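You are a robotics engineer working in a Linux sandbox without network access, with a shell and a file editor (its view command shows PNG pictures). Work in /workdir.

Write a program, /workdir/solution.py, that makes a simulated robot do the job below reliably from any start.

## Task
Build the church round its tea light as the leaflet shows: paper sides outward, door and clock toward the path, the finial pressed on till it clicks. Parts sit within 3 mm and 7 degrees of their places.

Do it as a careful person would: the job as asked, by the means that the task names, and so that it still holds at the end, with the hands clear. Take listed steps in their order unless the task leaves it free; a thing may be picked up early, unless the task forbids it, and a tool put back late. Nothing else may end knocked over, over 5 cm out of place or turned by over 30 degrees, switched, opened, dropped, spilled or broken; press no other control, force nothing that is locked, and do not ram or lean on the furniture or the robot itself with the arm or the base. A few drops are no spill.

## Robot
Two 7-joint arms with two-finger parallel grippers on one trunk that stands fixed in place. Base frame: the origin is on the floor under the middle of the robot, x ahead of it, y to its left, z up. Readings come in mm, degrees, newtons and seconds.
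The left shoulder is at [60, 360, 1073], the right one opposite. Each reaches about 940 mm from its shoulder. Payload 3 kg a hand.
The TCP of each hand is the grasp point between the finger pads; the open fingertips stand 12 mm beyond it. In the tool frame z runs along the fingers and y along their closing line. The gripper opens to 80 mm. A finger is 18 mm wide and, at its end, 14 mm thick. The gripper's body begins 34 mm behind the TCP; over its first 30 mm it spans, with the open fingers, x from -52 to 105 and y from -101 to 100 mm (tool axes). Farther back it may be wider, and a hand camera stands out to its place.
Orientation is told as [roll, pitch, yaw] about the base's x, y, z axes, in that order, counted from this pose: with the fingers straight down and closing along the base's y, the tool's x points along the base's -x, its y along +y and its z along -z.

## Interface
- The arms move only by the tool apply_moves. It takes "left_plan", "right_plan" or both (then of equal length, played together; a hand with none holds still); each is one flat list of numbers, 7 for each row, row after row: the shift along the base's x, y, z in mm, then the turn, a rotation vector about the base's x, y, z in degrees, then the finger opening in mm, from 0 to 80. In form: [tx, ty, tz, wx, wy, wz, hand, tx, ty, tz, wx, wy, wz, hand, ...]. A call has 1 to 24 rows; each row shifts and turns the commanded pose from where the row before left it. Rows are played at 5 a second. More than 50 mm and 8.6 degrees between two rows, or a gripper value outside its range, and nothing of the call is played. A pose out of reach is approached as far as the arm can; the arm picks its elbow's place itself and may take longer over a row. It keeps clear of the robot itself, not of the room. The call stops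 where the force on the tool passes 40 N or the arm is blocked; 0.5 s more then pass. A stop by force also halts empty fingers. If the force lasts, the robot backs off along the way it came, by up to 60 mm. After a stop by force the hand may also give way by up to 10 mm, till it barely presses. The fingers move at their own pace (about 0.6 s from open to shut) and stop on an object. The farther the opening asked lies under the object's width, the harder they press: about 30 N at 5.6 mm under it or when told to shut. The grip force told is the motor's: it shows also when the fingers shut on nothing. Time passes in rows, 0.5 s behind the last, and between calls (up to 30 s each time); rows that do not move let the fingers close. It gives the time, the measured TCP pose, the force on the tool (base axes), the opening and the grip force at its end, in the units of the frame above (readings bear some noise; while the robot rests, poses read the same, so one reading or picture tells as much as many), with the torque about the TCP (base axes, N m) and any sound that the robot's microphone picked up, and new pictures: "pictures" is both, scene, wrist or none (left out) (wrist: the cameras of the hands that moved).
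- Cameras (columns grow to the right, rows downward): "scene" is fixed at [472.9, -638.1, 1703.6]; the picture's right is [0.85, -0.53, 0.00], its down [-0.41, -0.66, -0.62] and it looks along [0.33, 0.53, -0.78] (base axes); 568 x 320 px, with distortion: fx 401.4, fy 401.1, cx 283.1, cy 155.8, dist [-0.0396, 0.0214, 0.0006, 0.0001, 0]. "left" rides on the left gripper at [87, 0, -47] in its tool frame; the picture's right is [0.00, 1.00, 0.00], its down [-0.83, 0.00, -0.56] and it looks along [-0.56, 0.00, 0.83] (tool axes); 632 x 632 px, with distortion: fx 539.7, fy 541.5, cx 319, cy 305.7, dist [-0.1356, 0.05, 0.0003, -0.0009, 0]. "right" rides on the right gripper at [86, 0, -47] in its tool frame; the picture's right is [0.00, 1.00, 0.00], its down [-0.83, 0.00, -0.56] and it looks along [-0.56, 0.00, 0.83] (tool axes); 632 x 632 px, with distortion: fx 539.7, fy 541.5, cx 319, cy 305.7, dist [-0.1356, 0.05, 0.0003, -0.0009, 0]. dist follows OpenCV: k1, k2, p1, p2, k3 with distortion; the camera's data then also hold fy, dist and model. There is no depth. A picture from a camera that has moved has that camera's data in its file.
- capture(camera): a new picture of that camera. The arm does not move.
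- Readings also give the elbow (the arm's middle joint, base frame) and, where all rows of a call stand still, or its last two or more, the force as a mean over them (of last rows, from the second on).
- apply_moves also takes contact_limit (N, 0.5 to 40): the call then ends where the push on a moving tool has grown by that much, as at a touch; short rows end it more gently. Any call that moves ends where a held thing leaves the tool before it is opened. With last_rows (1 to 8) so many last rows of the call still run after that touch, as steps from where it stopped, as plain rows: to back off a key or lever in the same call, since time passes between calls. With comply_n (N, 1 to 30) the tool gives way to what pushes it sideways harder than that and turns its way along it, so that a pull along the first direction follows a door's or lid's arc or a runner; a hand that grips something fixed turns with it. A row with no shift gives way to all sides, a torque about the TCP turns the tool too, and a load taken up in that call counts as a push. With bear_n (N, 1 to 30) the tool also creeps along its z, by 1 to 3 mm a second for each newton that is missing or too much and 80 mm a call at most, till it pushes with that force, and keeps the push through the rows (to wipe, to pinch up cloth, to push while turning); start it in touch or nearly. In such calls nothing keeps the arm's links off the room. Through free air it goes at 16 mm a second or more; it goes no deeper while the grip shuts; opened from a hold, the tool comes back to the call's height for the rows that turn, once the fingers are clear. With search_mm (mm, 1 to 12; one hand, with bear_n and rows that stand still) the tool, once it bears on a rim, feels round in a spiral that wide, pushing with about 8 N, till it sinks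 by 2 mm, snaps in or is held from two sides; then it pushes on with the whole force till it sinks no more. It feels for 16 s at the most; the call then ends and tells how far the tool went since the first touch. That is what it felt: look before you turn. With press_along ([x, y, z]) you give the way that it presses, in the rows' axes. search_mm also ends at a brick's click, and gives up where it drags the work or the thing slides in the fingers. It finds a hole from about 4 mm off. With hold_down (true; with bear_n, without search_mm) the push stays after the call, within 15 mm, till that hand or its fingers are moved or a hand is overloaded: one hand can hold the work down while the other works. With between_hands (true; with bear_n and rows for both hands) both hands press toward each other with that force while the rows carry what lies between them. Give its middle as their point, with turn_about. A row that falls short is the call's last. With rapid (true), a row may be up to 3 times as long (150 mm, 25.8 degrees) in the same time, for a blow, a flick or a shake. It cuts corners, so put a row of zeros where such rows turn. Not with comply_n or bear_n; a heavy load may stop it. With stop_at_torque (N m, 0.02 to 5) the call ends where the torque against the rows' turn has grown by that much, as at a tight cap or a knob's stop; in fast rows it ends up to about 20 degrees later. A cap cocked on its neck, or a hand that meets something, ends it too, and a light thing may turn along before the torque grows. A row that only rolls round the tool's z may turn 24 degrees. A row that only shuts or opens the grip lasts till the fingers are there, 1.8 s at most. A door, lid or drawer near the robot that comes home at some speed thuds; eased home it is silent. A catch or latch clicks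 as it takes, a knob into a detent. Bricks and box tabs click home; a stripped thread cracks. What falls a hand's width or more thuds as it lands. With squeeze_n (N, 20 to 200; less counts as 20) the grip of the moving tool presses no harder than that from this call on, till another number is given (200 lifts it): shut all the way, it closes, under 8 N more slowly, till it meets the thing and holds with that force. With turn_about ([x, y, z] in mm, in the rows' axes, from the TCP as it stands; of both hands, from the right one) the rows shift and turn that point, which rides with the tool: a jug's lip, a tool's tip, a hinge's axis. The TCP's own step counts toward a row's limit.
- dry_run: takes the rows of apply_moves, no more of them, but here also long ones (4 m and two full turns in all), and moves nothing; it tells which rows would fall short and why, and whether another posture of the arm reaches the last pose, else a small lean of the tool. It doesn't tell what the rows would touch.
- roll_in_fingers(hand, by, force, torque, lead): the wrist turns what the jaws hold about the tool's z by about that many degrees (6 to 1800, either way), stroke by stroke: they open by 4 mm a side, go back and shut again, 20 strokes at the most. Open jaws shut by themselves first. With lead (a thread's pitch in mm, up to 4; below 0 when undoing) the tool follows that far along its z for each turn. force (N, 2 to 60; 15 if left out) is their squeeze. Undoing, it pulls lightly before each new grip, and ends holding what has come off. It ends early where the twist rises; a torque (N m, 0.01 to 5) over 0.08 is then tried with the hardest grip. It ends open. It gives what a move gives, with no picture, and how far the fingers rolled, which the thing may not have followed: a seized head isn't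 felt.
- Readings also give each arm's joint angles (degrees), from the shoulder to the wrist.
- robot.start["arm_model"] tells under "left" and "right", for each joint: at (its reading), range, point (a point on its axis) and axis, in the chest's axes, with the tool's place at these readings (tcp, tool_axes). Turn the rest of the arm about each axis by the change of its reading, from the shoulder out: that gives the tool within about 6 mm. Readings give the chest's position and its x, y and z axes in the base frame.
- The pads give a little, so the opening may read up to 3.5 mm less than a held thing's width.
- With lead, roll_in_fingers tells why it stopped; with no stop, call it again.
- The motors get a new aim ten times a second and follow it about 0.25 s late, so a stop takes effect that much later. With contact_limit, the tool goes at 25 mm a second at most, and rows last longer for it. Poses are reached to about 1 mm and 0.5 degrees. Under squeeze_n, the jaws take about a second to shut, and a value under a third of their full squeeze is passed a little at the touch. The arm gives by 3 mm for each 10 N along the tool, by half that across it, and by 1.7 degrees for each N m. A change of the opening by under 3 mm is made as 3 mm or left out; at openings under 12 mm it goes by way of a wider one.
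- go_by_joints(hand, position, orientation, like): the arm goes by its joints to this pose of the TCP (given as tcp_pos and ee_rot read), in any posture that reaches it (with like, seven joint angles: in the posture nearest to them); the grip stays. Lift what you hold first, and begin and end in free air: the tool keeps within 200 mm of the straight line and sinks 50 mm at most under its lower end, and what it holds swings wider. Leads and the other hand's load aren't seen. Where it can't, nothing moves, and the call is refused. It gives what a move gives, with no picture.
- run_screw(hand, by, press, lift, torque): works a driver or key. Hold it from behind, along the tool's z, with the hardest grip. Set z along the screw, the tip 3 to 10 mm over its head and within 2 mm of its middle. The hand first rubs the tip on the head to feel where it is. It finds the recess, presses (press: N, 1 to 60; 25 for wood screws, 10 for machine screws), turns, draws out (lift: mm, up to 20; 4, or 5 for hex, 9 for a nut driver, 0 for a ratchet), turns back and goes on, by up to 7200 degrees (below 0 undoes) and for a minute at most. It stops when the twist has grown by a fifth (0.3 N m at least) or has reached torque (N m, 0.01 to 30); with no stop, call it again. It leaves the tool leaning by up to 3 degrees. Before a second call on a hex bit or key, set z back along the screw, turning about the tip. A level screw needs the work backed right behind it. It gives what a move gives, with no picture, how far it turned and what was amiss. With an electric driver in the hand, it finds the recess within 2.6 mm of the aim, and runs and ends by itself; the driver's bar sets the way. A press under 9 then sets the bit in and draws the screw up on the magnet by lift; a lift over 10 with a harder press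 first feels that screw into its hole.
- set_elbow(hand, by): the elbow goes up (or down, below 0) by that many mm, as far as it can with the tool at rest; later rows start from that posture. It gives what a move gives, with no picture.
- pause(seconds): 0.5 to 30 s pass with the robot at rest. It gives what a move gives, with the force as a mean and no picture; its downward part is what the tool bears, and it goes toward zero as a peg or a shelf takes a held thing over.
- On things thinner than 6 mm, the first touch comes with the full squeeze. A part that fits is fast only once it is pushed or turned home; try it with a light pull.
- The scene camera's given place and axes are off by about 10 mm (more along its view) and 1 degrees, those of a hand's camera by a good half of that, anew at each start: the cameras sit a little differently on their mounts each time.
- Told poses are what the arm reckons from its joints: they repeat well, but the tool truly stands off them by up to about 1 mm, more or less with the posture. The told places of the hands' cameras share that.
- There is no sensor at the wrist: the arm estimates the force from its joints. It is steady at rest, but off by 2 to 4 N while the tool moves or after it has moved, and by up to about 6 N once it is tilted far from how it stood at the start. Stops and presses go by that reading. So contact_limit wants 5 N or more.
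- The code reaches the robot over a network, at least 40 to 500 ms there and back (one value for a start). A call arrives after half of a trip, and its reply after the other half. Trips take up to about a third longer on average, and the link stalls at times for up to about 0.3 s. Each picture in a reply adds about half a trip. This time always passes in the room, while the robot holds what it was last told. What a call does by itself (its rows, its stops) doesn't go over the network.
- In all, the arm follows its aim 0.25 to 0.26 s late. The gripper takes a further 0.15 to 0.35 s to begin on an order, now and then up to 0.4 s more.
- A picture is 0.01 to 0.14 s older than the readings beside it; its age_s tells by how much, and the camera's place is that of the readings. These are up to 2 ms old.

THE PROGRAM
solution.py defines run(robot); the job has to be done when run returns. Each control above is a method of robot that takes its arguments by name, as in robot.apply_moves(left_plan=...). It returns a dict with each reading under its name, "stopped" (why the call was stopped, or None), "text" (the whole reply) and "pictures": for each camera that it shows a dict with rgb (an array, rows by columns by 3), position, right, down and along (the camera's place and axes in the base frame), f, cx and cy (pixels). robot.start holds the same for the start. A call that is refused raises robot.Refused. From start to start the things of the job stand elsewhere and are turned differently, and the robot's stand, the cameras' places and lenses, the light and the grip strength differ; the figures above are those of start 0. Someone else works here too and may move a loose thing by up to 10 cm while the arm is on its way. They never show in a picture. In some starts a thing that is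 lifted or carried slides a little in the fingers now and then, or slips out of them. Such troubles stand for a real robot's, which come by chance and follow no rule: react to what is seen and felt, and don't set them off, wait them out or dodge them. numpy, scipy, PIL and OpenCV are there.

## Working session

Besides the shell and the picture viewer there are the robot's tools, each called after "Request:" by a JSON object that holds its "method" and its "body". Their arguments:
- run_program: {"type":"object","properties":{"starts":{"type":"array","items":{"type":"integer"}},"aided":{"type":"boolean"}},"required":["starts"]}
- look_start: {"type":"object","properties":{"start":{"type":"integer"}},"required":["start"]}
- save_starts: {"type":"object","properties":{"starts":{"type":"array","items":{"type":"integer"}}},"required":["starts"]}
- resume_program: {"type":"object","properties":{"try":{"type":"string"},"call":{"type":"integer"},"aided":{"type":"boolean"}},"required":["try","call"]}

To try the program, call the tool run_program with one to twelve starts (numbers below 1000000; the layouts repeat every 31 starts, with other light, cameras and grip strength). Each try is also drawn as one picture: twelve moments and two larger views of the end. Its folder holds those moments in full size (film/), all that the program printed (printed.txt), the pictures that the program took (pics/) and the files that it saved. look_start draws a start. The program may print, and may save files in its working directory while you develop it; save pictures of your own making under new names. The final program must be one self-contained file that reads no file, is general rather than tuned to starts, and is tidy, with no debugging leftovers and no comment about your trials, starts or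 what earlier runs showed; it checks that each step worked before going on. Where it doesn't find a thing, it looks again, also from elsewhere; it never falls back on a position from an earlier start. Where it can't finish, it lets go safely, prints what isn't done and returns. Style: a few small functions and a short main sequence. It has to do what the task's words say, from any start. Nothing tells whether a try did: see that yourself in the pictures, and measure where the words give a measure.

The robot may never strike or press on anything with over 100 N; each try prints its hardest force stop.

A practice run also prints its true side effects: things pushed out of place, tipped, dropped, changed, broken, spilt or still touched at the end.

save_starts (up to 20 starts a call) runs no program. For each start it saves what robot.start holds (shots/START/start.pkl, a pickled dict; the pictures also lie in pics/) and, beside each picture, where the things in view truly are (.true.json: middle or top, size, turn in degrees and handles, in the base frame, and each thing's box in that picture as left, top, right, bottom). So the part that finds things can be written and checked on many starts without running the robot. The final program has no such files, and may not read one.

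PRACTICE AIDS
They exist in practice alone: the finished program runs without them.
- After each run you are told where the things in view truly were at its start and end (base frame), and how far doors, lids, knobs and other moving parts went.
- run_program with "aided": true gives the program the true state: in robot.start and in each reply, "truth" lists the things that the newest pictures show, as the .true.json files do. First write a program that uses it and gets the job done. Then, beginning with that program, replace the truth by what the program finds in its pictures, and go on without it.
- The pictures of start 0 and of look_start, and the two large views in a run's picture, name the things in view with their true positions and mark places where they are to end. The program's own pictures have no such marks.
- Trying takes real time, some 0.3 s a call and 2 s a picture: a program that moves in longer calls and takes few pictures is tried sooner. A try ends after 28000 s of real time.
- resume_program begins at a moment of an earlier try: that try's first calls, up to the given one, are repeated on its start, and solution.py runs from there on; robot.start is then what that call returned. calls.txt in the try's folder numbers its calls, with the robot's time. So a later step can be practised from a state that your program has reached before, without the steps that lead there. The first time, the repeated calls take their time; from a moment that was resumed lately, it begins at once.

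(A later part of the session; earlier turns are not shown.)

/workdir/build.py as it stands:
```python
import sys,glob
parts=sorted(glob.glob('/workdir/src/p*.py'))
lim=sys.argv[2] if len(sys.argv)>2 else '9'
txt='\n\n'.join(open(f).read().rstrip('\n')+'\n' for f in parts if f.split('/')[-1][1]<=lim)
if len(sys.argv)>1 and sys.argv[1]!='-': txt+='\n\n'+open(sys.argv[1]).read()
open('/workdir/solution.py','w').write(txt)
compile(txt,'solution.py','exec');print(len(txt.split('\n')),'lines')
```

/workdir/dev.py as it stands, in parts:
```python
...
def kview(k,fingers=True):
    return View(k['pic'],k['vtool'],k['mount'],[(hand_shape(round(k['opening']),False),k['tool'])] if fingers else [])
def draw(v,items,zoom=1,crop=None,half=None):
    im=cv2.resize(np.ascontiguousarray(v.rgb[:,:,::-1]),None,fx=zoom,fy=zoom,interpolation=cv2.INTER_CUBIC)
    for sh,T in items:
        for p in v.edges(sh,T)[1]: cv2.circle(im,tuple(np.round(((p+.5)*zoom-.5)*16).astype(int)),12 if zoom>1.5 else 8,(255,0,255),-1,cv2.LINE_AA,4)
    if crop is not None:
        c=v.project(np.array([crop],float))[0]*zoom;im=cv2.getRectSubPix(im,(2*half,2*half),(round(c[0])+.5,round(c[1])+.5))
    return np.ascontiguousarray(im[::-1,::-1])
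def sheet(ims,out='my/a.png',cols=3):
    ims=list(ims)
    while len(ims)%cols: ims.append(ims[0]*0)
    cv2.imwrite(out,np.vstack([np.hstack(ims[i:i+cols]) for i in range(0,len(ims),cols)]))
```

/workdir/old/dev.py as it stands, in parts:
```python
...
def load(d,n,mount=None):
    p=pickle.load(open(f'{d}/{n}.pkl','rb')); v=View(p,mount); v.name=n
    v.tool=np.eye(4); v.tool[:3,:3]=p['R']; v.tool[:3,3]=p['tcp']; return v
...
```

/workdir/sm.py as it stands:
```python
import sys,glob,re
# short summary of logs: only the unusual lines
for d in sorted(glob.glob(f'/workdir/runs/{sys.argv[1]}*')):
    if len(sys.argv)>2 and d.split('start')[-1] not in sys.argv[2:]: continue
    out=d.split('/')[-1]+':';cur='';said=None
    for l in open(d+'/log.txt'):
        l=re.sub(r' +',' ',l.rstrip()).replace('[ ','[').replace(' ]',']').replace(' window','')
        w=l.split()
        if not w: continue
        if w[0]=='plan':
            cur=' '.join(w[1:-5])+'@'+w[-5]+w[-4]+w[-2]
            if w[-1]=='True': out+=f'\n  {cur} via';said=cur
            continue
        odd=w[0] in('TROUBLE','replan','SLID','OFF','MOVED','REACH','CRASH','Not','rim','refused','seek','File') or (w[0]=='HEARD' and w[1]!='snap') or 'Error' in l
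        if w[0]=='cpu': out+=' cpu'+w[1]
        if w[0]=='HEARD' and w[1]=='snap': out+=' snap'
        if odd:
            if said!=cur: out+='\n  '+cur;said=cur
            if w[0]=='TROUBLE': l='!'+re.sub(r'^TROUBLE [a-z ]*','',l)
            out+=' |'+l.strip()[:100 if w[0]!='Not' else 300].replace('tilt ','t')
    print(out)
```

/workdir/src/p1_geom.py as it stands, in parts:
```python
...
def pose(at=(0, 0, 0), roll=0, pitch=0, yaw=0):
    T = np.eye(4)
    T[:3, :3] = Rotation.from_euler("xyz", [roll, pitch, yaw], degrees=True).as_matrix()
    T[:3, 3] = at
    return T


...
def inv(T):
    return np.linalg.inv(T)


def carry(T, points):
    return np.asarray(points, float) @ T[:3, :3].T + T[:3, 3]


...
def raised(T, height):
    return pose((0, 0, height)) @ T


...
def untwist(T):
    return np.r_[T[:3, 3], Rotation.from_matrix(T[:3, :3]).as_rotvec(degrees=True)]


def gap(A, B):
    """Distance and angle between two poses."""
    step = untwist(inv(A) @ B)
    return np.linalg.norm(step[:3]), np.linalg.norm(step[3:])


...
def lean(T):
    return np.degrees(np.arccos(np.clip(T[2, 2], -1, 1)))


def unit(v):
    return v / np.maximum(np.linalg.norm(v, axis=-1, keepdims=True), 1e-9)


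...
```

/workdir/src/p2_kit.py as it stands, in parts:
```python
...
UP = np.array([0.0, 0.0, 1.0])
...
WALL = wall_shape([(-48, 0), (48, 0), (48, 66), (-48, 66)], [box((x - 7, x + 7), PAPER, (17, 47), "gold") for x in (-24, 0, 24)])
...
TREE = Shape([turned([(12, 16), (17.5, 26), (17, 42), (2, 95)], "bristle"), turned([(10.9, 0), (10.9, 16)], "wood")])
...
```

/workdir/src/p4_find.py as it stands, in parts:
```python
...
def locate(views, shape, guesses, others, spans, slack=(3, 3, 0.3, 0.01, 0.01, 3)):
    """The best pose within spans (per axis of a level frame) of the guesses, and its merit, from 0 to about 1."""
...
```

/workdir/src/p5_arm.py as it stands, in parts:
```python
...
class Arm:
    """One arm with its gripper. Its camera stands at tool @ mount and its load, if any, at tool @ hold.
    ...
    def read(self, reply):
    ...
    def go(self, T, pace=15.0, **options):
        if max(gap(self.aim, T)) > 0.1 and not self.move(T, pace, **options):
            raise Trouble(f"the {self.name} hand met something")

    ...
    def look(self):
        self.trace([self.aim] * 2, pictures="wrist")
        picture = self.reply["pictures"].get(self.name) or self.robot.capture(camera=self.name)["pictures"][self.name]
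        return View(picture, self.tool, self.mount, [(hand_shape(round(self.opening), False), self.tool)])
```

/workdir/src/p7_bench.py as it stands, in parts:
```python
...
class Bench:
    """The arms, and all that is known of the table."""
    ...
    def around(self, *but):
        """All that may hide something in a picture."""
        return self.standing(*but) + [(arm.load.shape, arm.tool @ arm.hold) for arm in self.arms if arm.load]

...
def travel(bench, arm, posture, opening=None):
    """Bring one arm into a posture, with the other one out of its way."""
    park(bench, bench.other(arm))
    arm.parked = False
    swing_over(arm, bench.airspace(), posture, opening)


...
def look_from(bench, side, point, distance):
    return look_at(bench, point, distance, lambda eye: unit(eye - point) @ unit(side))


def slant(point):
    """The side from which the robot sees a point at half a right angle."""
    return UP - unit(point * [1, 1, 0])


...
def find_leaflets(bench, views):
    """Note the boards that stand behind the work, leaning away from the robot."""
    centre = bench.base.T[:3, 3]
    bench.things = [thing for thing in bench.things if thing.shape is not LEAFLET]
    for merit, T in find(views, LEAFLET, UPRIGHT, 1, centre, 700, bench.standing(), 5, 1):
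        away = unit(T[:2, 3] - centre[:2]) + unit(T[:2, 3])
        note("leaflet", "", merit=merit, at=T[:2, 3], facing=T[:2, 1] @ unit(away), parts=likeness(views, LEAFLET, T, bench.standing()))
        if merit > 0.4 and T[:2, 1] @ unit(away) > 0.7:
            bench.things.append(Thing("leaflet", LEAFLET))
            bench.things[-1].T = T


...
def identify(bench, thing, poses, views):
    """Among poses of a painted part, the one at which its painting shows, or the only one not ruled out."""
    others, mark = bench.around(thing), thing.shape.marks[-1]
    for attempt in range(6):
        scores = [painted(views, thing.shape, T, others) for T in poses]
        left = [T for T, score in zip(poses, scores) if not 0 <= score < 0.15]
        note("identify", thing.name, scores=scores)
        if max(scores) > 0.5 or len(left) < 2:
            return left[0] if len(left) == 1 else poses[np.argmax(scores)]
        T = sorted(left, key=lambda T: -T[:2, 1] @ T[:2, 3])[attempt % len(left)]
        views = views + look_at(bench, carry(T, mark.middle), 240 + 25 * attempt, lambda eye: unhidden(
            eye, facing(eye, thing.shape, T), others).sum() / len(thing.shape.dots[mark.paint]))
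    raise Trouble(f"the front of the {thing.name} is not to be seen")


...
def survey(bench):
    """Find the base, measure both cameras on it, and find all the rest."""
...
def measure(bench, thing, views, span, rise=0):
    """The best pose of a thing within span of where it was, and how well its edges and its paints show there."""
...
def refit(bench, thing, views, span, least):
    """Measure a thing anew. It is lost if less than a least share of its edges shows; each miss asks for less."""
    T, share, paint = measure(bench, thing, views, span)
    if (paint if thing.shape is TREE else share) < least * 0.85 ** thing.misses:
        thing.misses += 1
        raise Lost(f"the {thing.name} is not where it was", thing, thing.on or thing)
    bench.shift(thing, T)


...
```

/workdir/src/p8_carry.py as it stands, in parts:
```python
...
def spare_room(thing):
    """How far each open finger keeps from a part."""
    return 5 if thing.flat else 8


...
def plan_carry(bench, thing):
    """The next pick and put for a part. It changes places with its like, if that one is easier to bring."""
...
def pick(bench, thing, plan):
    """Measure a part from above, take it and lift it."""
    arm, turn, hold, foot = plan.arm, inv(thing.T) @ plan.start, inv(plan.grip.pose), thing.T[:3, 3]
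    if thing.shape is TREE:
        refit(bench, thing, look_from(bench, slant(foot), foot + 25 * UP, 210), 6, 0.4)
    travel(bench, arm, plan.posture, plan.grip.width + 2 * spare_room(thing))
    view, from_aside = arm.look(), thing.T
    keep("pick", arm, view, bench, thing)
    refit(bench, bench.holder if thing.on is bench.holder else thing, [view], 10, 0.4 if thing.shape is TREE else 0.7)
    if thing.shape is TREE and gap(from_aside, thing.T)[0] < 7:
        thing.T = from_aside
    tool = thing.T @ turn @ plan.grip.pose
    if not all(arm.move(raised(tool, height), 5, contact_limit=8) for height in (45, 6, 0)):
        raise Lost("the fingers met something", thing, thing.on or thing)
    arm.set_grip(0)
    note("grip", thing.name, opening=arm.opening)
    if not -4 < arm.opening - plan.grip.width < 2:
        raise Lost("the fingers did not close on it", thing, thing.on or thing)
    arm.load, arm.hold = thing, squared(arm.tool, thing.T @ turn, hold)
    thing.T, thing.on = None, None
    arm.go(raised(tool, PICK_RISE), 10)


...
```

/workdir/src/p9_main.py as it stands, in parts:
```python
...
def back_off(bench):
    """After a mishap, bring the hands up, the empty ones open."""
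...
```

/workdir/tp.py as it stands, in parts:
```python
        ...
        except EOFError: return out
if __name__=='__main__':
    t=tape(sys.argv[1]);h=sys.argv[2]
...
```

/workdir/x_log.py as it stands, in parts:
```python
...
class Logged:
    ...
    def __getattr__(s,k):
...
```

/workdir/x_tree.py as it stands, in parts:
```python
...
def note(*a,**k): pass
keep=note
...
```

View /workdir/start0/pics/000_scene.png

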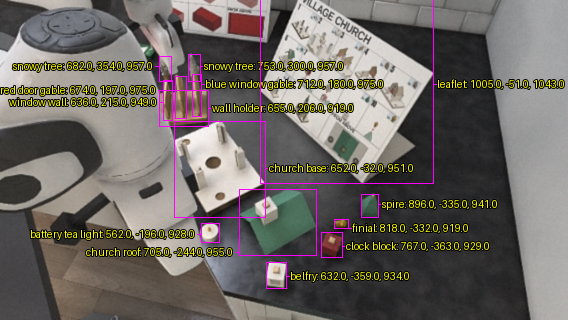

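```bash
cd /workdir && cp -r src bak/src_026 && python3 - <<'E'
import re
def sub(f,a,b):
    s=open(f).read();assert s.count(a)==1,(f,a,s.count(a));open(f,'w').write(s.replace(a,b))
sub('src/p8_carry.py','''    if thing.shape is TREE:
        refit(bench, thing, look_from(bench, slant(foot), foot + 25 * UP, 210), 6, 0.4)
    travel(bench, arm, plan.posture, plan.grip.width + 2 * spare_room(thing))
    view, from_aside = arm.look(), thing.T
    keep("pick", arm, view, bench, thing)
    refit(bench, bench.holder if thing.on is bench.holder else thing, [view], 10, 0.4 if thing.shape is TREE else 0.7)
    if thing.shape is TREE and gap(from_aside, thing.T)[0] < 7:
        thing.T = from_aside
''','''    views = look_from(bench, slant(foot), foot + 25 * UP, 210) if thing.shape is TREE else []
    travel(bench, arm, plan.posture, plan.grip.width + 2 * spare_room(thing))
    views.append(arm.look())
    keep("pick", arm, views[-1], bench, thing)
    refit(bench, bench.holder if thing.on is bench.holder else thing, views, 10, 0.36 if thing.shape is TREE else 0.7)
''')
sub('src/p7_bench.py','''    T, share, paint = measure(bench, thing, views, span)
    if (paint if thing.shape is TREE else share) < least * 0.85 ** thing.misses:
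''','''    if thing.shape is TREE:
        share, T = locate(views, TREE, [thing.T], bench.around(thing), (span, span, 0, 0, 0, 0))
        note("tree", thing.name, views, TREE, T, [], share=share, step=gap(thing.T, T))
    else:
        T, share, _ = measure(bench, thing, views, span)
    if share < least * 0.85 ** thing.misses:
''')
sub('src/p7_bench.py','if max(scores) > 0.5 or len(left) < 2:','if max(scores) > 0.38 or len(left) < 2:')
sub('src/p7_bench.py','if merit > 0.4 and T[:2, 1]','if merit > 0.48 and T[:2, 1]')
E
grep -l "slipped\|slid" runs/*/log.txt; python3 sm.py 025 107; python3 sm.py 024 69
```

```text
runs/012_start2/log.txt
runs/016_start63/log.txt
runs/024_start69/log.txt
runs/024_start71/log.txt
runs/024_start72/log.txt
runs/025_start107/log.txt
runs/025_start116/log.txt
025_start107:
  blue gable@161l0.0 |!174 it slipped out of the fingers
  blue gable@192l0.0 |SLID [-0.2 -5.3 0.2] t0 0 |rim 0.32 7.5 |SLID [0.6 -5.5 0.4] t0 0 |rim -0.03 7.3 |SLID [0.4 -5.5 0.2] t0 0 |rim 0.2 7.1 |!253 it does not go in |SLID [5.9 0.6 -0.2] t1 0 |replan blue gable 260 0.59 True
  belfry@412r30.0 |!423 it slipped out of the fingers |MOVED belfry [879. -309. 934.] [884. -316. 934.] t0 call 430
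  belfry@430r15.0 |HEARD thud 445 |!445 it slipped out of the fingers |MOVED belfry [884. -316. 934.] [854. -330. 927.] t90 call 450 |seek 0.57 [0.3] belfry
  belfry@450r15.0 |!455 the belfry is not where it was
  belfry@463r15.0 |!468 the belfry is not where it was
  belfry@476r15.0 |SLID [7.1 0.3 -6.6] t90 0 |rim 0.22 7.2 |SLID [6.9 1.1 -6.9] t90 0 |rim 0.04 6.9 |SLID [6.4 0.8 -7.] t90 0 |OFF [4. 0.7 -6.6] t90
  spire@540r30.0 |OFF [0.6 -0.2 -6.6] t0
  spire@586r30.0 |OFF [2.5 2.2 -6.6] t0
  spire@629r30.0 |OFF [-0.4 -1.7 -6.6] t0
  spire@672r30.0 |OFF [1.2 2.4 -6.6] t0
  spire@716r30.0 |OFF [2.3 0.3 -6.6] t0
  spire@760r30.0 |OFF [0.5 0.8 -6.6] t0 |!804 it is out of reach |REACH 806 |!806 it is out of reach |REACH 808 |!808 it is out of reach |REACH 810 |!810 it is out of reach |REACH 812 |!812 it is out of reach |REACH 814 |!814 it is out of reach |REACH 816 |!816 it is out of reach |Not done: finial, first tree, second tree (finial: it is out of reach). cpu160
024_start69:
  second wall@153l30.0 |!166 it slipped out of the fingers |!206 the front of the second wall is not to be seen |!245 the front of the second wall is not to be seen |!284 the front of the second wall is not to be seen |!324 the front of the second wall is not to be seen |!364 the front of the second wall is not to be seen |!402 the front of the second wall is not to be seen |Not done: second wall, blue gable, red door gable, roof, clock block, belfry, spire, finial, first tree, second tree (second wall: the front of the second wall is not to be seen). cpu87
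```

```bash
cd /workdir && ls runs/025_start107 | grep -v "^n[0-9]"; cat runs/025_start107/printed.txt | head; grep -h "HEARD" runs/0*/log.txt | awk '{print $2,$3}' | sed 's/ [0-9]*$//' | sort | uniq -c; for d in runs/01[4-9]* runs/02[0-5]*; do if grep -q "slipped" $d/log.txt 2>/dev/null; then echo "== $d"; grep -n "slipped\|MOVED\|HEARD th" $d/log.txt | cut -c1-170; fi; done
```

```text
calls.txt
film
film.png
kept.pkl
log.txt
moves.txt
pics
printed.txt
solution.py
tape.pkl
     12 snap
      2 thud
      3 thud call
      1 thud, thud
      2 thud, thud,
== runs/016_start63
6:  HEARD thud call 55
7:TROUBLE tea light: the tea light slipped out of the fingers
== runs/024_start69
26:TROUBLE second window wall 166 it slipped out of the fingers
== runs/024_start71
62:  MOVED belfry [ 647. -284.  934.] [ 711. -250.  934.] tilt 0 call 334
135:  HEARD thud 572
136:TROUBLE spire 572 it slipped out of the fingers
137:  MOVED spire [ 698. -360.  941.] [ 685. -271.  941.] tilt 0 call 579
== runs/025_start107
32:TROUBLE blue window gable 174 it slipped out of the fingers
91:TROUBLE belfry 423 it slipped out of the fingers
92:  MOVED belfry [ 879. -309.  934.] [ 884. -316.  934.] tilt 0 call 430
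96:  HEARD thud 445
97:TROUBLE belfry 445 it slipped out of the fingers
98:  MOVED belfry [ 884. -316.  934.] [ 854. -330.  927.] tilt 90 call 450
== runs/025_start116
50:TROUBLE roof 254 it slipped out of the fingers
```

```bash
cd /workdir && show(){ echo "== $1"; grep -v truth runs/$1/moves.txt | awk -v a=$2 -v b=$3 '$1>=a && $1<=b' | sed 's/\] \[[^]]*\] \[[^]]*\]/]/' | cut -c1-130; }; show 025_start107 419 424; show 025_start107 438 446; show 024_start71 565 572; show 016_start63 48 55; show 024_start69 162 166; show 025_start116 250 254;  show 025_start99 158 178; python3 sm.py 024 72
```

```text
== 025_start107
419 apply right 705.9 [879.8, -308.9, 992.7] 49.6 [0.3, -0.8, 0.8]  
420 apply right 708.3 [879.9, -308.9, 953.2] 49.6 [0.5, -0.7, 0.7]  
421 apply right 709.4 [879.6, -308.6, 948.0] 49.6 [1.1, -0.2, 1.3]  
422 apply right 710.7 [879.6, -308.6, 948.1] 33.3 [1.2, -0.1, 1.4]  
423 apply right 712.4 [879.5, -309.0, 995.8] 0.0 [1.6, -0.1, -0.3]  stopped in row 6 (right hand): the held thing left the tool; t
424 apply right 713.7 [879.4, -308.9, 995.9] 10.0 [1.4, 0.0, -0.3]  
== 025_start107
438 apply right 740.8 [883.8, -315.6, 991.5] 50.0 [0.5, -0.5, 1.8]  
439 apply right 743.9 [883.9, -315.1, 954.6] 50.0 [-0.5, -0.3, 1.7]  
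440 apply right 745.1 [883.1, -315.4, 948.1] 50.0 [0.2, -0.2, 1.6]  
441 apply right 746.9 [883.0, -315.4, 948.0] 33.3 [0.3, -0.2, 1.8]  
442 apply right 749.1 [883.9, -316.0, 1012.4] 33.3 [1.6, -1.0, 0.9]  
443 apply right 751.0 [883.9, -316.5, 1083.1] 33.3 [1.0, -1.2, 0.3]  
444 go_by right 753.5 [813.9, -320.2, 1103.6] 33.3 [0.9, -0.8, 0.5]  
445 go_by right 754.9 [801.5, -295.2, 1107.4] 0.0 [1.0, -0.7, -0.7] thud stopped (right hand): the held thing left the tool; the c
446 apply right 756.1 [801.5, -296.7, 1107.3] 10.0 [0.5, -0.1, 0.3]  
== 024_start71
565 apply right 901.4 [706.8, -359.2, 972.7] 49.9 [-2.1, -2.1, 1.3]  
566 apply right 903.8 [706.8, -359.1, 933.5] 49.9 [-2.1, -3.1, 2.6]  
567 apply right 905.0 [706.7, -359.2, 927.2] 49.9 [-1.1, -3.5, 2.1]  
568 apply right 906.9 [706.7, -359.2, 927.2] 33.7 [-1.2, -3.6, 2.1]  
569 apply right 909.1 [706.8, -359.2, 992.3] 33.7 [-2.7, -3.0, 1.1]  
570 apply right 911.0 [706.9, -359.5, 1062.0] 33.7 [-1.9, -2.6, -1.3]  
571 go_by right 913.3 [636.8, -359.8, 1081.7] 33.7 [-2.3, -3.2, 2.2]  
572 go_by right 915.8 [674.8, -283.4, 1115.3] 0.0 [-2.5, -2.9, 1.0] thud stopped (right hand): the held thing left the tool; the c
== 016_start63
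48 apply right 141.7 [572.6, -211.3, 997.2] 54.0 [0.6, -1.8, 1.4]  
49 apply right 143.4 [573.3, -212.1, 977.6] 54.0 [1.0, 0.6, 0.1]  
50 apply right 145.9 [573.8, -211.5, 937.7] 54.0 [0.0, 0.6, 0.8]  
51 apply right 147.2 [573.7, -211.5, 931.9] 54.0 [0.2, 0.5, 1.3]  
52 apply right 149.2 [573.6, -211.6, 932.0] 36.6 [0.3, 0.5, 1.2]  
53 apply right 150.5 [573.6, -211.6, 932.0] 36.6 [0.3, 0.5, 1.2]  
54 apply right 153.0 [573.4, -212.1, 996.3] 36.6 [-0.1, -0.6, -1.7]  
55 go_by right 158.2 [638.8, -88.4, 1054.0] 0.0 [1.1, -0.5, 0.0] thud stopped (right hand): the held thing left the tool; the comm
== 024_start69
162 apply left 295.5 [665.6, 180.7, 1022.0] 14.8 [1.7, 0.5, 0.9]  
163 apply left 297.8 [665.3, 180.8, 983.1] 14.8 [1.1, 2.1, 1.7]  
164 apply left 298.8 [665.4, 180.8, 977.0] 14.8 [1.8, 2.3, 2.0]  
165 apply left 299.9 [666.4, 180.1, 977.1] 5.4 [1.2, 2.4, 1.9]  
166 apply left 301.9 [665.8, 180.6, 1042.9] 0.0 [1.0, 1.7, 1.8]  stopped in row 7 (left hand): the held thing left the tool; the c
== 025_start116
250 apply right 433.1 [680.1, -244.0, 1030.5] 49.6 [0.8, -0.7, 1.8]  
251 apply right 435.3 [680.3, -244.0, 991.3] 49.6 [2.0, 0.1, 0.5]  
252 apply right 436.3 [679.9, -244.0, 985.4] 49.6 [1.1, -0.6, 1.1]  
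253 apply right 438.0 [680.0, -244.0, 985.3] 33.9 [1.4, -0.8, 1.0]  
254 apply right 439.4 [680.0, -244.1, 1028.1] 9.9 [1.0, 1.6, -0.3]  stopped in row 5 (right hand): the held thing left the tool; t
== 025_start99
158 apply right 292.3 [624.4, 16.3, 1051.5] 5.4 [-0.4, -1.8, -3.3]  
159 apply right 293.1 [624.4, 16.3, 1049.9] 5.4 [0.3, -1.4, -3.6]  
160 apply right 294.0 [624.5, 16.4, 1049.3] 5.4 [0.7, -1.6, -2.9]  
161 apply right 294.8 [624.5, 16.4, 1047.9] 5.4 [0.5, -1.6, -3.8]  
162 apply right 299.9 [624.5, 16.5, 990.5] 5.4 [-2.0, -3.1, -2.1]  stopped in row 20 (right hand): the force on the tool changed b
163 apply right 301.1 [624.5, 16.5, 990.4] 14.6 [-1.8, -3.1, -2.3]  
164 apply right 302.8 [624.5, 16.7, 1035.6] 14.6 [-0.1, -1.6, -3.3]  
165 apply right 303.8 [624.5, 16.7, 1035.4] 14.6 [-0.2, -1.5, -3.1]  
166 apply right 305.5 [624.4, 16.5, 1065.8] 14.6 [-0.7, 1.3, -3.2]  
167 go_by right 306.8 [624.8, 16.3, 1115.4] 14.6 [-3.2, -2.3, -3.3]  
168 go_by right 308.8 [576.7, -372.8, 1237.4] 14.6 [0.6, 1.2, -1.1]  
169 go_by right 310.6 [329.5, -520.0, 1300.6] 14.6 [0.4, 0.9, -1.3]  
170 apply left 312.3 [330.0, 519.7, 1299.6] 14.6 [-0.1, 0.8, -0.6]  
171 go_by left 315.2 [510.1, 488.8, 1288.3] 14.6 [-1.6, -0.4, 1.0]  
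172 go_by left 317.1 [677.1, 369.1, 1212.1] 14.6 [-1.6, 1.1, 0.2]  
173 go_by left 318.9 [770.6, 175.8, 1078.2] 14.6 [-0.1, 0.1, 0.9]  
174 apply left 320.0 [770.5, 176.3, 1078.3] 14.6 [-0.2, 0.1, 1.0]  
175 apply left 321.9 [769.6, 175.8, 1059.4] 14.6 [-1.0, 0.0, 0.0]  
176 apply left 324.3 [771.1, 175.8, 1020.3] 14.6 [-0.9, -0.9, 0.8]  
177 apply left 325.5 [770.3, 176.1, 1013.7] 14.6 [-1.8, -0.2, 1.3]  
178 apply left 326.7 [770.3, 176.2, 1013.6] 5.4 [-1.7, -0.2, 1.2]  
024_start72:
  tea light@47r0.0 |SLID [-0.4 0.7 -3.4] t0 0 |!66 it has slid in the fingers |SLID [-0.1 0.5 -3.7] t0 0 |replan tea light 68 1.87 False
  belfry@304r0.0 |SLID [-0. 0.3 -2.5] t0 0 |SLID [-0.1 -0.2 -2.9] t0 0 |rim -3.8 7.1 |SLID [-0.2 0.7 -2.5] t0 0 |rim 4.0 7.3 |SLID [-0.3 -0.1 -2.7] t0 0 |rim -2.5 7.4 |SLID [-0.7 0.2 -3.5] t0 0 |rim -2.73 6.9 |!384 it does not go in |SLID [0.2 0.5 -3.2] t1 0 |replan belfry 386 3.32 False
  spire@404r30.0 |SLID [0.6 0.1 -1.9] t4 0 snap
  first tree@489l35.0 |SLID [1.2 2.4 0.1] t0 0 |rim 1.24 8.1 |SLID [1.1 2.5 1.2] t1 0 |rim 1.89 8.2 |SLID [0.7 3.1 0.4] t2 0 |rim 1.89 7.1 |SLID [0.6 2.9 0.9] t1 0 |rim 2.2 7.6 |SLID [0.7 2.7 0.5] t2 0 |rim 1.94 7.2 |!590 it does not go in |SLID [-3.8 -0. -1.8] t34 35 |replan first tree 599 4.44 False
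  second tree@629l35.0 |SLID [-0.5 1.9 -1.8] t2 0 cpu82
```

```bash
cd /workdir && cat > x_inj.py <<'E'
# drop injector: lets go of the load after a given path length
class Dropper(Logged):
    def __init__(s,r):
        super().__init__(r);s.left=None;s.pos={h:np.array(r.start[h+'_tcp_pos']) for h in('left','right')};s.rot={h:r.start[h+'_ee_rot'] for h in s.pos};s.hand=None;s.gripv=0
    def seen(s,r):
        for h in s.pos: s.pos[h]=np.array(r[h+'_tcp_pos']);s.rot[h]=r[h+'_ee_rot']
        s.last=r;return r
    def drop(s,h,rows):
        rows=np.array(rows,float).reshape(-1,7);cum=np.cumsum(np.linalg.norm(rows[:,:3],axis=1));i=int(np.searchsorted(cum,s.left))
        i0=max(0,i-1);rows=rows[:i+2];rows[i0:,6]=min(80,s.last[h+'_opening']+7);s.left=None
        for k in range(0,len(rows),24): r=Logged.__getattr__(s,'apply_moves')(**{h+'_plan':rows[k:k+24].ravel().tolist()})
        r=dict(r);r['stopped']='the held thing left the tool';print('  INJECT at',r[h+'_tcp_pos']);return s.seen(r)
    def apply_moves(s,**a):
        h='left' if 'left_plan' in a else 'right'
        if s.left is not None and h==s.hand:
            d=np.linalg.norm(np.reshape(a[h+'_plan'],(-1,7))[:,:3],axis=1).sum()
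            if d>=s.left: return s.drop(h,a[h+'_plan'])
            s.left-=d
        return s.seen(Logged.__getattr__(s,'apply_moves')(**a))
    def go_by_joints(s,**a):
        h=a['hand']
        if s.left is not None and h==s.hand:
            A=pose(s.pos[h],*s.rot[h]);B=pose(a['position'],*a['orientation']);d=gap(A,B)[0]
            if d>=s.left:
                w=untwist(B@inv(A))[3:];n=int(max(d/22,np.linalg.norm(w)/7))+1
                return s.drop(h,[[*(B-A)[:3,3]/n,*w/n,0]]*n)
            s.left-=d
        return s.seen(Logged.__getattr__(s,'go_by_joints')(**a))
DROPS={}
plain_go=Arm.go
def armed_go(arm,T,pace=15.0,**o):
    if arm.load and pace==10 and DROPS.get(arm.load.name) and arm.robot.left is None:
        arm.robot.left,arm.robot.hand=DROPS[arm.load.name].pop(0),arm.name;print('  WILL DROP',arm.load.name,round(arm.robot.left))
    return plain_go(arm,T,pace,**o)
Arm.go=armed_go
plain_let_go=let_go
def let_go(arm):
    arm.robot.left=None;plain_let_go(arm)
def seed_of(robot): return int(abs(np.asarray(robot.start['pictures']['scene']['rgb'],float).sum()))%100000
E
cat > x_drop.py <<'E'
def run(robot):
    rng=np.random.default_rng(seed_of(robot));R=Dropper(robot);bench=Bench(R);data=[]
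    try:
        survey(bench)
        for i in [0,*rng.permutation([1,2,3,4])[:3],6,7,8,10,11,5]:
            part=bench.parts[i];DROPS[part.name]=[rng.uniform(40,290)];T0=part.T
            try:
                a,u=plan_carry(bench,part);T0=part.T;pick(bench,part,a);travel(bench,a.arm,u.posture);R.left=1;a.arm.go(raised(a.arm.aim,5));print('no drop')
            except Trouble as e:
                if 'slipped' not in str(e):
                    print('TROUBLE',e);back_off(bench);part.done=True;R.left=None;continue
            part.done=True;back_off(bench);p=np.r_[part.last[:2],bench.table+15];views=[];truth={}
            d=unit(p*[1,1,0]);s=np.cross(d,UP)
            for side in(UP,UP-d,UP+s,UP-s):
                views+=look_from(bench,side,p,330)
                for t in LAST['truth']:
                    if 'size' in t: truth[t['name'],tuple(np.round(np.array(t['centre'])/6))]=t
            nm={'tea light':'battery tea light','roof':'church roof'}.get(part.name,'snowy tree' if part.shape is TREE else 'window wall' if part.shape is WALL else part.name)
            c=[t for t in truth.values() if t['name']==nm and all(np.linalg.norm(t['centre']-carry(o.T,o.shape.middle))>6 for o in bench.parts if o.T is not None)]
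            t=min(c,key=lambda t:np.linalg.norm((t['centre']-part.last)[:2])) if c else None
            print('DROP',part.name,'tilt',round(180-lean(a.grip.pose)),'from',np.round(part.last-carry(T0,part.shape.middle)),'->',t and (np.round(t['centre']-np.r_[part.last[:2],910]),t['tilt'],t.get('foot_top_z')))
            data.append(dict(name=part.name,last=part.last,T0=T0,true=t,truth=list(truth.values()),things=[(t.name,None if t.T is None else t.T.copy()) for t in bench.things],
               views=[dict(pic=dict(rgb=v.rgb,f=v.focal[0],fy=v.focal[1],cx=v.centre[0],cy=v.centre[1],dist=v.dist),vtool=v.tool,tool=v.tool,mount=v.mount.copy(),opening=80) for v in views]))
    except Exception: print('CRASH',traceback.format_exc()[-700:])
    pickle.dump(data,open('drops.pkl','wb'))
E
cat x_log.py x_inj.py x_drop.py > /tmp/x.py && python3 build.py /tmp/x.py; df -h /workdir | tail -1; du -sh runs
```

```text
1784 lines
/dev/vda        252G  6.1G   76G   8% /
4.5G	runs
```

Request:
{"method": "run_program", "body": {"starts": [0,1,2,3,4,5], "aided": true}}

```text
start 0: the program ran to its end; ended at 1 s after 1 calls; force stops 0; side effects: none; picture: runs/027_start0/film.png
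truly, at the start (base frame, mm): church base middle [652.0, -32.0, 951.0], turned -90.0 degrees; battery tea light middle [562.0, -196.0, 928.0], turned 26.0 degrees; window wall middle [598.0, 233.0, 949.0], turned -115.0 degrees; window wall middle [636.0, 215.0, 949.0], turned -115.0 degrees; red door gable middle [674.0, 197.0, 975.0], turned -115.0 degrees; blue window gable middle [712.0, 180.0, 975.0], turned -115.0 degrees; church roof middle [705.0, -244.0, 955.0], turned -90.0 degrees; clock block middle [767.0, -363.0, 929.0], turned 34.0 degrees; belfry middle [632.0, -359.0, 934.0], turned 50.0 degrees; spire middle [896.0, -335.0, 941.0], turned -126.0 degrees; snowy tree middle [682.0, 354.0, 957.0], turned 13.0 degrees; snowy tree middle [753.0, 300.0, 957.0], turned 166.0 degrees; finial middle [818.0, -332.0, 919.0], turned -25.0 degrees; wall holder middle [655.0, 206.0, 919.0], turned -115.0 degrees; leaflet middle [1005.0, -51.0, 1043.0], turned -84.0 degrees
truly, at the end (base frame, mm): church base middle [652.0, -32.0, 951.0], turned -90.0 degrees; battery tea light middle [562.0, -196.0, 928.0], turned 26.0 degrees; window wall middle [598.0, 233.0, 949.0], turned -115.0 degrees; window wall middle [636.0, 215.0, 949.0], turned -115.0 degrees; red door gable middle [674.0, 197.0, 975.0], turned -115.0 degrees; blue window gable middle [712.0, 180.0, 975.0], turned -115.0 degrees; church roof middle [705.0, -244.0, 955.0], turned -90.0 degrees; clock block middle [767.0, -363.0, 929.0], turned 34.0 degrees; belfry middle [632.0, -359.0, 934.0], turned 50.0 degrees; spire middle [896.0, -335.0, 941.0], turned -126.0 degrees; snowy tree middle [682.0, 354.0, 957.0], turned 13.0 degrees; snowy tree middle [753.0, 300.0, 957.0], turned 166.0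 degrees; finial middle [818.0, -332.0, 919.0], turned -25.0 degrees; wall holder middle [655.0, 206.0, 919.0], turned -115.0 degrees; leaflet middle [1005.0, -51.0, 1043.0], turned -84.0 degrees

start 1: the program ran to its end; ended at 2 s after 1 calls; force stops 0; side effects: none; picture: runs/027_start1/film.png
truly, at the start (base frame, mm): church base middle [652.0, -32.0, 951.0], turned -90.0 degrees; battery tea light middle [574.0, -212.0, 928.0], turned -55.0 degrees; window wall middle [595.0, 201.0, 949.0], turned -105.0 degrees; window wall middle [636.0, 190.0, 949.0], turned -105.0 degrees; red door gable middle [676.0, 180.0, 975.0], turned -105.0 degrees; blue window gable middle [717.0, 169.0, 975.0], turned -105.0 degrees; church roof middle [705.0, -244.0, 955.0], turned -90.0 degrees; clock block middle [603.0, -293.0, 929.0], turned -56.0 degrees; belfry middle [848.0, -353.0, 934.0], turned 95.0 degrees; spire middle [662.0, -385.0, 941.0], turned -133.0 degrees; snowy tree middle [689.0, 370.0, 957.0], turned 101.0 degrees; snowy tree middle [847.0, 113.0, 957.0], turned -171.0 degrees; finial middle [776.0, -449.0, 919.0], turned 138.0 degrees; wall holder middle [656.0, 185.0, 919.0], turned -105.0 degrees; house ornament middle [551.0, 354.0, 919.0], turned -40.0 degrees; glitter tin middle [620.0, 422.0, 919.0], turned -45.0 degrees
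truly, at the end (base frame, mm): church base middle [652.0, -32.0, 951.0], turned -90.0 degrees; battery tea light middle [574.0, -212.0, 928.0], turned -55.0 degrees; window wall middle [595.0, 201.0, 949.0], turned -105.0 degrees; window wall middle [636.0, 190.0, 949.0], turned -105.0 degrees; red door gable middle [676.0, 180.0, 975.0], turned -105.0 degrees; blue window gable middle [717.0, 169.0, 975.0], turned -105.0 degrees; church roof middle [705.0, -244.0, 955.0], turned -90.0 degrees; clock block middle [603.0, -293.0, 929.0], turned -56.0 degrees; belfry middle [848.0, -353.0, 934.0], turned 95.0 degrees; spire middle [662.0, -385.0, 941.0], turned -133.0 degrees; snowy tree middle [689.0, 370.0, 957.0], turned 101.0 degrees; snowy tree middle [847.0, 113.0, 957.0], turned -171.0 degrees; finial middle [776.0, -449.0, 919.0], turned 138.0 degrees; wall holder middle [656.0, 185.0, 919.0], turned -105.0 degrees; house ornament middle [551.0, 354.0, 919.0], turned -40.0 degrees; glitter tin middle [620.0, 422.0, 919.0], turned -45.0 degrees

start 2: the program ran to its end; ended at 2 s after 1 calls; force stops 0; side effects: none; picture: runs/027_start2/film.png
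truly, at the start (base frame, mm): church base middle [652.0, -32.0, 951.0], turned -90.0 degrees; battery tea light middle [707.0, -375.0, 928.0], turned 99.0 degrees; window wall middle [593.0, 178.0, 949.0], turned -93.0 degrees; window wall middle [635.0, 175.0, 949.0], turned -93.0 degrees; red door gable middle [677.0, 173.0, 975.0], turned -93.0 degrees; blue window gable middle [719.0, 171.0, 975.0], turned -93.0 degrees; church roof middle [748.0, -209.0, 955.0], turned -71.0 degrees; clock block middle [559.0, -210.0, 929.0], turned -61.0 degrees; belfry middle [575.0, -284.0, 934.0], turned 117.0 degrees; spire middle [660.0, -319.0, 941.0], turned 104.0 degrees; snowy tree middle [796.0, 113.0, 957.0], turned -48.0 degrees; snowy tree middle [754.0, 278.0, 957.0], turned -147.0 degrees; finial middle [817.0, -359.0, 919.0], turned -12.0 degrees; wall holder middle [656.0, 174.0, 919.0], turned -93.0 degrees; house ornament middle [551.0, 354.0, 919.0], turned -40.0 degrees
truly, at the end (base frame, mm): church base middle [652.0, -32.0, 951.0], turned -90.0 degrees; battery tea light middle [707.0, -375.0, 928.0], turned 99.0 degrees; window wall middle [593.0, 178.0, 949.0], turned -93.0 degrees; window wall middle [635.0, 175.0, 949.0], turned -93.0 degrees; red door gable middle [677.0, 173.0, 975.0], turned -93.0 degrees; blue window gable middle [719.0, 171.0, 975.0], turned -93.0 degrees; church roof middle [748.0, -209.0, 955.0], turned -71.0 degrees; clock block middle [559.0, -210.0, 929.0], turned -61.0 degrees; belfry middle [575.0, -284.0, 934.0], turned 117.0 degrees; spire middle [660.0, -319.0, 941.0], turned 104.0 degrees; snowy tree middle [796.0, 113.0, 957.0], turned -48.0 degrees; snowy tree middle [754.0, 278.0, 957.0], turned -147.0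 degrees; finial middle [817.0, -359.0, 919.0], turned -12.0 degrees; wall holder middle [656.0, 174.0, 919.0], turned -93.0 degrees; house ornament middle [551.0, 354.0, 919.0], turned -40.0 degrees

start 3: the program ran to its end; ended at 2 s after 1 calls; force stops 0; side effects: none; picture: runs/027_start3/film.png
truly, at the start (base frame, mm): church base middle [652.0, -32.0, 951.0], turned -90.0 degrees; battery tea light middle [743.0, -458.0, 928.0], turned 88.0 degrees; window wall middle [591.0, 185.0, 949.0], turned -90.0 degrees; window wall middle [633.0, 185.0, 949.0], turned -90.0 degrees; red door gable middle [675.0, 185.0, 975.0], turned -90.0 degrees; blue window gable middle [717.0, 186.0, 975.0], turned -90.0 degrees; church roof middle [728.0, -244.0, 955.0], turned -81.0 degrees; clock block middle [587.0, -275.0, 929.0], turned -82.0 degrees; belfry middle [595.0, -345.0, 934.0], turned -95.0 degrees; spire middle [820.0, -399.0, 941.0], turned 42.0 degrees; snowy tree middle [785.0, 383.0, 957.0], turned 137.0 degrees; snowy tree middle [791.0, 115.0, 957.0], turned -77.0 degrees; finial middle [662.0, -443.0, 919.0], turned -178.0 degrees; wall holder middle [654.0, 185.0, 919.0], turned -90.0 degrees
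truly, at the end (base frame, mm): church base middle [652.0, -32.0, 951.0], turned -90.0 degrees; battery tea light middle [743.0, -458.0, 928.0], turned 88.0 degrees; window wall middle [591.0, 185.0, 949.0], turned -90.0 degrees; window wall middle [633.0, 185.0, 949.0], turned -90.0 degrees; red door gable middle [675.0, 185.0, 975.0], turned -90.0 degrees; blue window gable middle [717.0, 186.0, 975.0], turned -90.0 degrees; church roof middle [728.0, -244.0, 955.0], turned -81.0 degrees; clock block middle [587.0, -275.0, 929.0], turned -82.0 degrees; belfry middle [595.0, -345.0, 934.0], turned -95.0 degrees; spire middle [820.0, -399.0, 941.0], turned 42.0 degrees; snowy tree middle [785.0, 383.0, 957.0], turned 137.0 degrees; snowy tree middle [791.0, 115.0, 957.0], turned -77.0 degrees; finial middle [662.0, -443.0, 919.0], turned -178.0 degrees; wall holder middle [654.0, 185.0, 919.0], turned -90.0 degrees

start 4: the program ran to its end; ended at 2 s after 1 calls; force stops 0; side effects: none; picture: runs/027_start4/film.png
truly, at the start (base frame, mm): church base middle [652.0, -32.0, 951.0], turned -90.0 degrees; battery tea light middle [582.0, -202.0, 928.0], turned -49.0 degrees; window wall middle [643.0, 187.0, 949.0], turned -108.0 degrees; window wall middle [683.0, 174.0, 949.0], turned -108.0 degrees; red door gable middle [723.0, 162.0, 975.0], turned -108.0 degrees; blue window gable middle [763.0, 149.0, 975.0], turned -108.0 degrees; church roof middle [718.0, -230.0, 955.0], turned -99.0 degrees; clock block middle [588.0, -302.0, 929.0], turned -80.0 degrees; belfry middle [662.0, -355.0, 934.0], turned -83.0 degrees; spire middle [880.0, -378.0, 941.0], turned -8.0 degrees; snowy tree middle [667.0, 355.0, 957.0], turned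 -79.0 degrees; snowy tree middle [891.0, 266.0, 957.0], turned -152.0 degrees; finial middle [726.0, -422.0, 919.0], turned 10.0 degrees; wall holder middle [703.0, 168.0, 919.0], turned -108.0 degrees; house ornament middle [551.0, 354.0, 919.0], turned -40.0 degrees
truly, at the end (base frame, mm): church base middle [652.0, -32.0, 951.0], turned -90.0 degrees; battery tea light middle [582.0, -202.0, 928.0], turned -49.0 degrees; window wall middle [643.0, 187.0, 949.0], turned -108.0 degrees; window wall middle [683.0, 174.0, 949.0], turned -108.0 degrees; red door gable middle [723.0, 162.0, 975.0], turned -108.0 degrees; blue window gable middle [763.0, 149.0, 975.0], turned -108.0 degrees; church roof middle [718.0, -230.0, 955.0], turned -99.0 degrees; clock block middle [588.0, -302.0, 929.0], turned -80.0 degrees; belfry middle [662.0, -355.0, 934.0], turned -83.0 degrees; spire middle [880.0, -378.0, 941.0], turned -8.0 degrees; snowy tree middle [667.0, 355.0, 957.0], turned -79.0 degrees; snowy tree middle [891.0, 266.0, 957.0], turned -152.0 degrees; finial middle [726.0, -422.0, 919.0], turned 10.0 degrees; wall holder middle [703.0, 168.0, 919.0], turned -108.0 degrees; house ornament middle [551.0, 354.0, 919.0], turned -40.0 degrees

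start 5: the program ran to its end; ended at 1 s after 1 calls; force stops 0; side effects: none; picture: runs/027_start5/film.png
truly, at the start (base frame, mm): church base middle [652.0, -32.0, 951.0], turned -90.0 degrees; battery tea light middle [561.0, -189.0, 928.0], turned 66.0 degrees; window wall middle [592.0, 180.0, 949.0], turned -83.0 degrees; window wall middle [633.0, 185.0, 949.0], turned -83.0 degrees; red door gable middle [675.0, 190.0, 975.0], turned -83.0 degrees; blue window gable middle [717.0, 195.0, 975.0], turned -83.0 degrees; church roof middle [780.0, -270.0, 955.0], turned 27.0 degrees; clock block middle [611.0, -252.0, 929.0], turned -55.0 degrees; belfry middle [663.0, -340.0, 934.0], turned 85.0 degrees; spire middle [870.0, -414.0, 941.0], turned 7.0 degrees; snowy tree middle [835.0, 270.0, 957.0], turned -42.0 degrees; snowy tree middle [754.0, 313.0, 957.0], turned 164.0 degrees; finial middle [728.0, -411.0, 919.0], turned 50.0 degrees; wall holder middle [654.0, 187.0, 919.0], turned -83.0 degrees; house ornament middle [552.0, 354.0, 919.0], turned -40.0 degrees
truly, at the end (base frame, mm): church base middle [652.0, -32.0, 951.0], turned -90.0 degrees; battery tea light middle [561.0, -189.0, 928.0], turned 66.0 degrees; window wall middle [592.0, 180.0, 949.0], turned -83.0 degrees; window wall middle [633.0, 185.0, 949.0], turned -83.0 degrees; red door gable middle [675.0, 190.0, 975.0], turned -83.0 degrees; blue window gable middle [717.0, 195.0, 975.0], turned -83.0 degrees; church roof middle [780.0, -270.0, 955.0], turned 27.0 degrees; clock block middle [611.0, -252.0, 929.0], turned -55.0 degrees; belfry middle [663.0, -340.0, 934.0], turned 85.0 degrees; spire middle [870.0, -414.0, 941.0], turned 7.0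 degrees; snowy tree middle [835.0, 270.0, 957.0], turned -42.0 degrees; snowy tree middle [754.0, 313.0, 957.0], turned 164.0 degrees; finial middle [728.0, -411.0, 919.0], turned 50.0 degrees; wall holder middle [654.0, 187.0, 919.0], turned -83.0 degrees; house ornament middle [552.0, 354.0, 919.0], turned -40.0 degrees
```

```bash
cd /workdir && cat runs/027_start0/log.txt
```

```text
CRASH                          ~~~~~~~~~^^^^^^^^^^^^^^^^^^^^
  File "solution.py", line 766, in move
    return self.trace([self.aim @ twist(way * (i + 1) / count) for i in range(count)], **options)
           ~~~~~~~~~~^^^^^^^^^^^^^^^^^^^^^^^^^^^^^^^^^^^^^^^^^^^^^^^^^^^^^^^^^^^^^^^^^^^^^^^^^^^^
  File "solution.py", line 754, in trace
    self.read(self.robot.apply_moves(**{f"{self.name}_plan": plan}, **options))
              ~~~~~~~~~~~~~~~~~~~~~~^^^^^^^^^^^^^^^^^^^^^^^^^^^^^^^^^^^^^^^^^^
  File "solution.py", line 1738, in apply_moves
    return s.seen(Logged.__getattr__(s,'apply_moves')(**a))
           ~~~~~~^^^^^^^^^^^^^^^^^^^^^^^^^^^^^^^^^^^^^^^^^^
TypeError: 'dict' object is not callable
```

```bash
cd /workdir && sed -i 's/s\.seen(/s.got(/g; s/def seen/def got/' x_inj.py && rm -rf runs/027_* runs/01[0-7]_* runs/00[2-9]_*/pics && cat x_log.py x_inj.py x_drop.py > /tmp/x.py && python3 build.py /tmp/x.py
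```

```text
1784 lines
```

Request:
{"method": "run_program", "body": {"starts": [0], "aided": true}}

```text
start 0: the program ran to its end; ended at 801 s after 460 calls; force stops 0; side effects: none; picture: runs/028_start0/film.png
truly, at the start (base frame, mm): church base middle [652.0, -32.0, 951.0], turned -90.0 degrees; battery tea light middle [562.0, -196.0, 928.0], turned 26.0 degrees; window wall middle [598.0, 233.0, 949.0], turned -115.0 degrees; window wall middle [636.0, 215.0, 949.0], turned -115.0 degrees; red door gable middle [674.0, 197.0, 975.0], turned -115.0 degrees; blue window gable middle [712.0, 180.0, 975.0], turned -115.0 degrees; church roof middle [705.0, -244.0, 955.0], turned -90.0 degrees; clock block middle [767.0, -363.0, 929.0], turned 34.0 degrees; belfry middle [632.0, -359.0, 934.0], turned 50.0 degrees; spire middle [896.0, -335.0, 941.0], turned -126.0 degrees; snowy tree middle [682.0, 354.0, 957.0], turned 13.0 degrees; snowy tree middle [753.0, 300.0, 957.0], turned 166.0 degrees; finial middle [818.0, -332.0, 919.0], turned -25.0 degrees; wall holder middle [655.0, 206.0, 919.0], turned -115.0 degrees; leaflet middle [1005.0, -51.0, 1043.0], turned -84.0 degrees
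truly, at the end (base frame, mm): church base middle [652.0, -32.0, 951.0], turned -90.0 degrees; battery tea light middle [573.0, -187.0, 928.0], turned 44.0 degrees; window wall middle [597.0, 233.0, 949.0], turned -115.0 degrees; window wall middle [636.0, 215.0, 949.0], turned -115.0 degrees; red door gable middle [667.0, 200.0, 975.0], turned -115.0 degrees; blue window gable middle [674.0, 65.0, 933.0], turned 168.0 degrees; church roof middle [702.0, -215.0, 965.0], turned -74.0 degrees; clock block middle [766.0, -363.0, 929.0], turned 34.0 degrees; spire middle [989.0, -415.0, 922.0], turned -74.0 degrees; snowy tree middle [780.0, 260.0, 934.0], turned -114.0 degrees; snowy tree middle [735.0, 189.0, 950.0], turned 94.0 degrees; finial middle [818.0, -332.0, 919.0], turned -25.0 degrees; wall holder middle [655.0, 207.0, 919.0], turned -115.0 degrees; red mailer front wall middle [325.0, 558.0, 911.0], turned to 0.0 degrees (shut 90.0, open 0.0); red mailer right front ear middle [409.0, 475.0, 911.0], turned to -0.0 degrees (shut 90.0, open 0.0); leaflet middle [1005.0, -51.0, 1043.0], turned -84.0 degrees
truly, parts that move: red mailer front wall turns from 90 (shut) to 0 (open) degrees: 0 at the start, 0 to 0 on the way, 0 at the end; red mailer right front ear turns from 90 (shut) to 0 (open) degrees: -0 at the start, -0 to -0 on the way, -0 at the end
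```

```bash
cd /workdir && grep -h "DROP \|TROUBLE\|CRASH\|Error" runs/028_*/log.txt | grep -v WILL
```

```text
DROP tea light tilt 0 from [ 19.  26. 189.] -> (array([ -8., -17.,  18.]), 0, [910.0, 946.0])
DROP second window wall tilt 30 from [ -0.   1. 122.] -> (array([ 0., -1., 39.]), 0, [916.0, 982.0])
DROP blue window gable tilt 0 from [-29. -90. 164.] -> (array([ -9., -26.,  23.]), 90, [930.0, 936.0])
DROP red door gable tilt 0 from [-1. -1. 66.] -> (array([ 0.,  0., 65.]), 0, [916.0, 1034.0])
DROP clock block tilt 0 from [-1. -0. 55.] -> (array([-0., -0., 19.]), 0, [910.0, 948.0])
DROP belfry tilt 0 from [ 13.  96. 196.] -> (array([-391., -439., -153.]), 90, [740.0, 774.0])
DROP spire tilt 35 from [-16.  27. 189.] -> (array([ 108., -108.,   12.]), 107, [896.0, 947.0])
DROP first tree tilt 35 from [   9. -112.  158.] -> (array([84., 12., 25.]), 71, [897.0, 974.0])
DROP second tree tilt 35 from [-44. -85. 162.] -> (array([ 26., -26.,  40.]), 75, [918.0, 983.0])
DROP roof tilt 0 from [-27. 105. 188.] -> (array([ 24., -77.,  55.]), 10, [910.0, 1021.0])
```

```bash
cd /workdir && ls runs | tail -3 && cat > dv.py <<'E'
from dev import *
def drops(d): return pickle.load(open(f'/workdir/runs/{d}/drops.pkl','rb'))
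if __name__=='__main__':
    ims=[]
    for d in sys.argv[1:]:
        for k in drops(d):
            v=kview(k['views'][1]);im=cv2.resize(draw(v,[]),(316,316),interpolation=cv2.INTER_AREA);cv2.putText(im,k['name'],(4,306),0,.5,(0,255,255),1);ims.append(im)
    sheet(ims,cols=5)
E
python3 dv.py 028_start0
```

```text
025_start99
026_start99
028_start0
```

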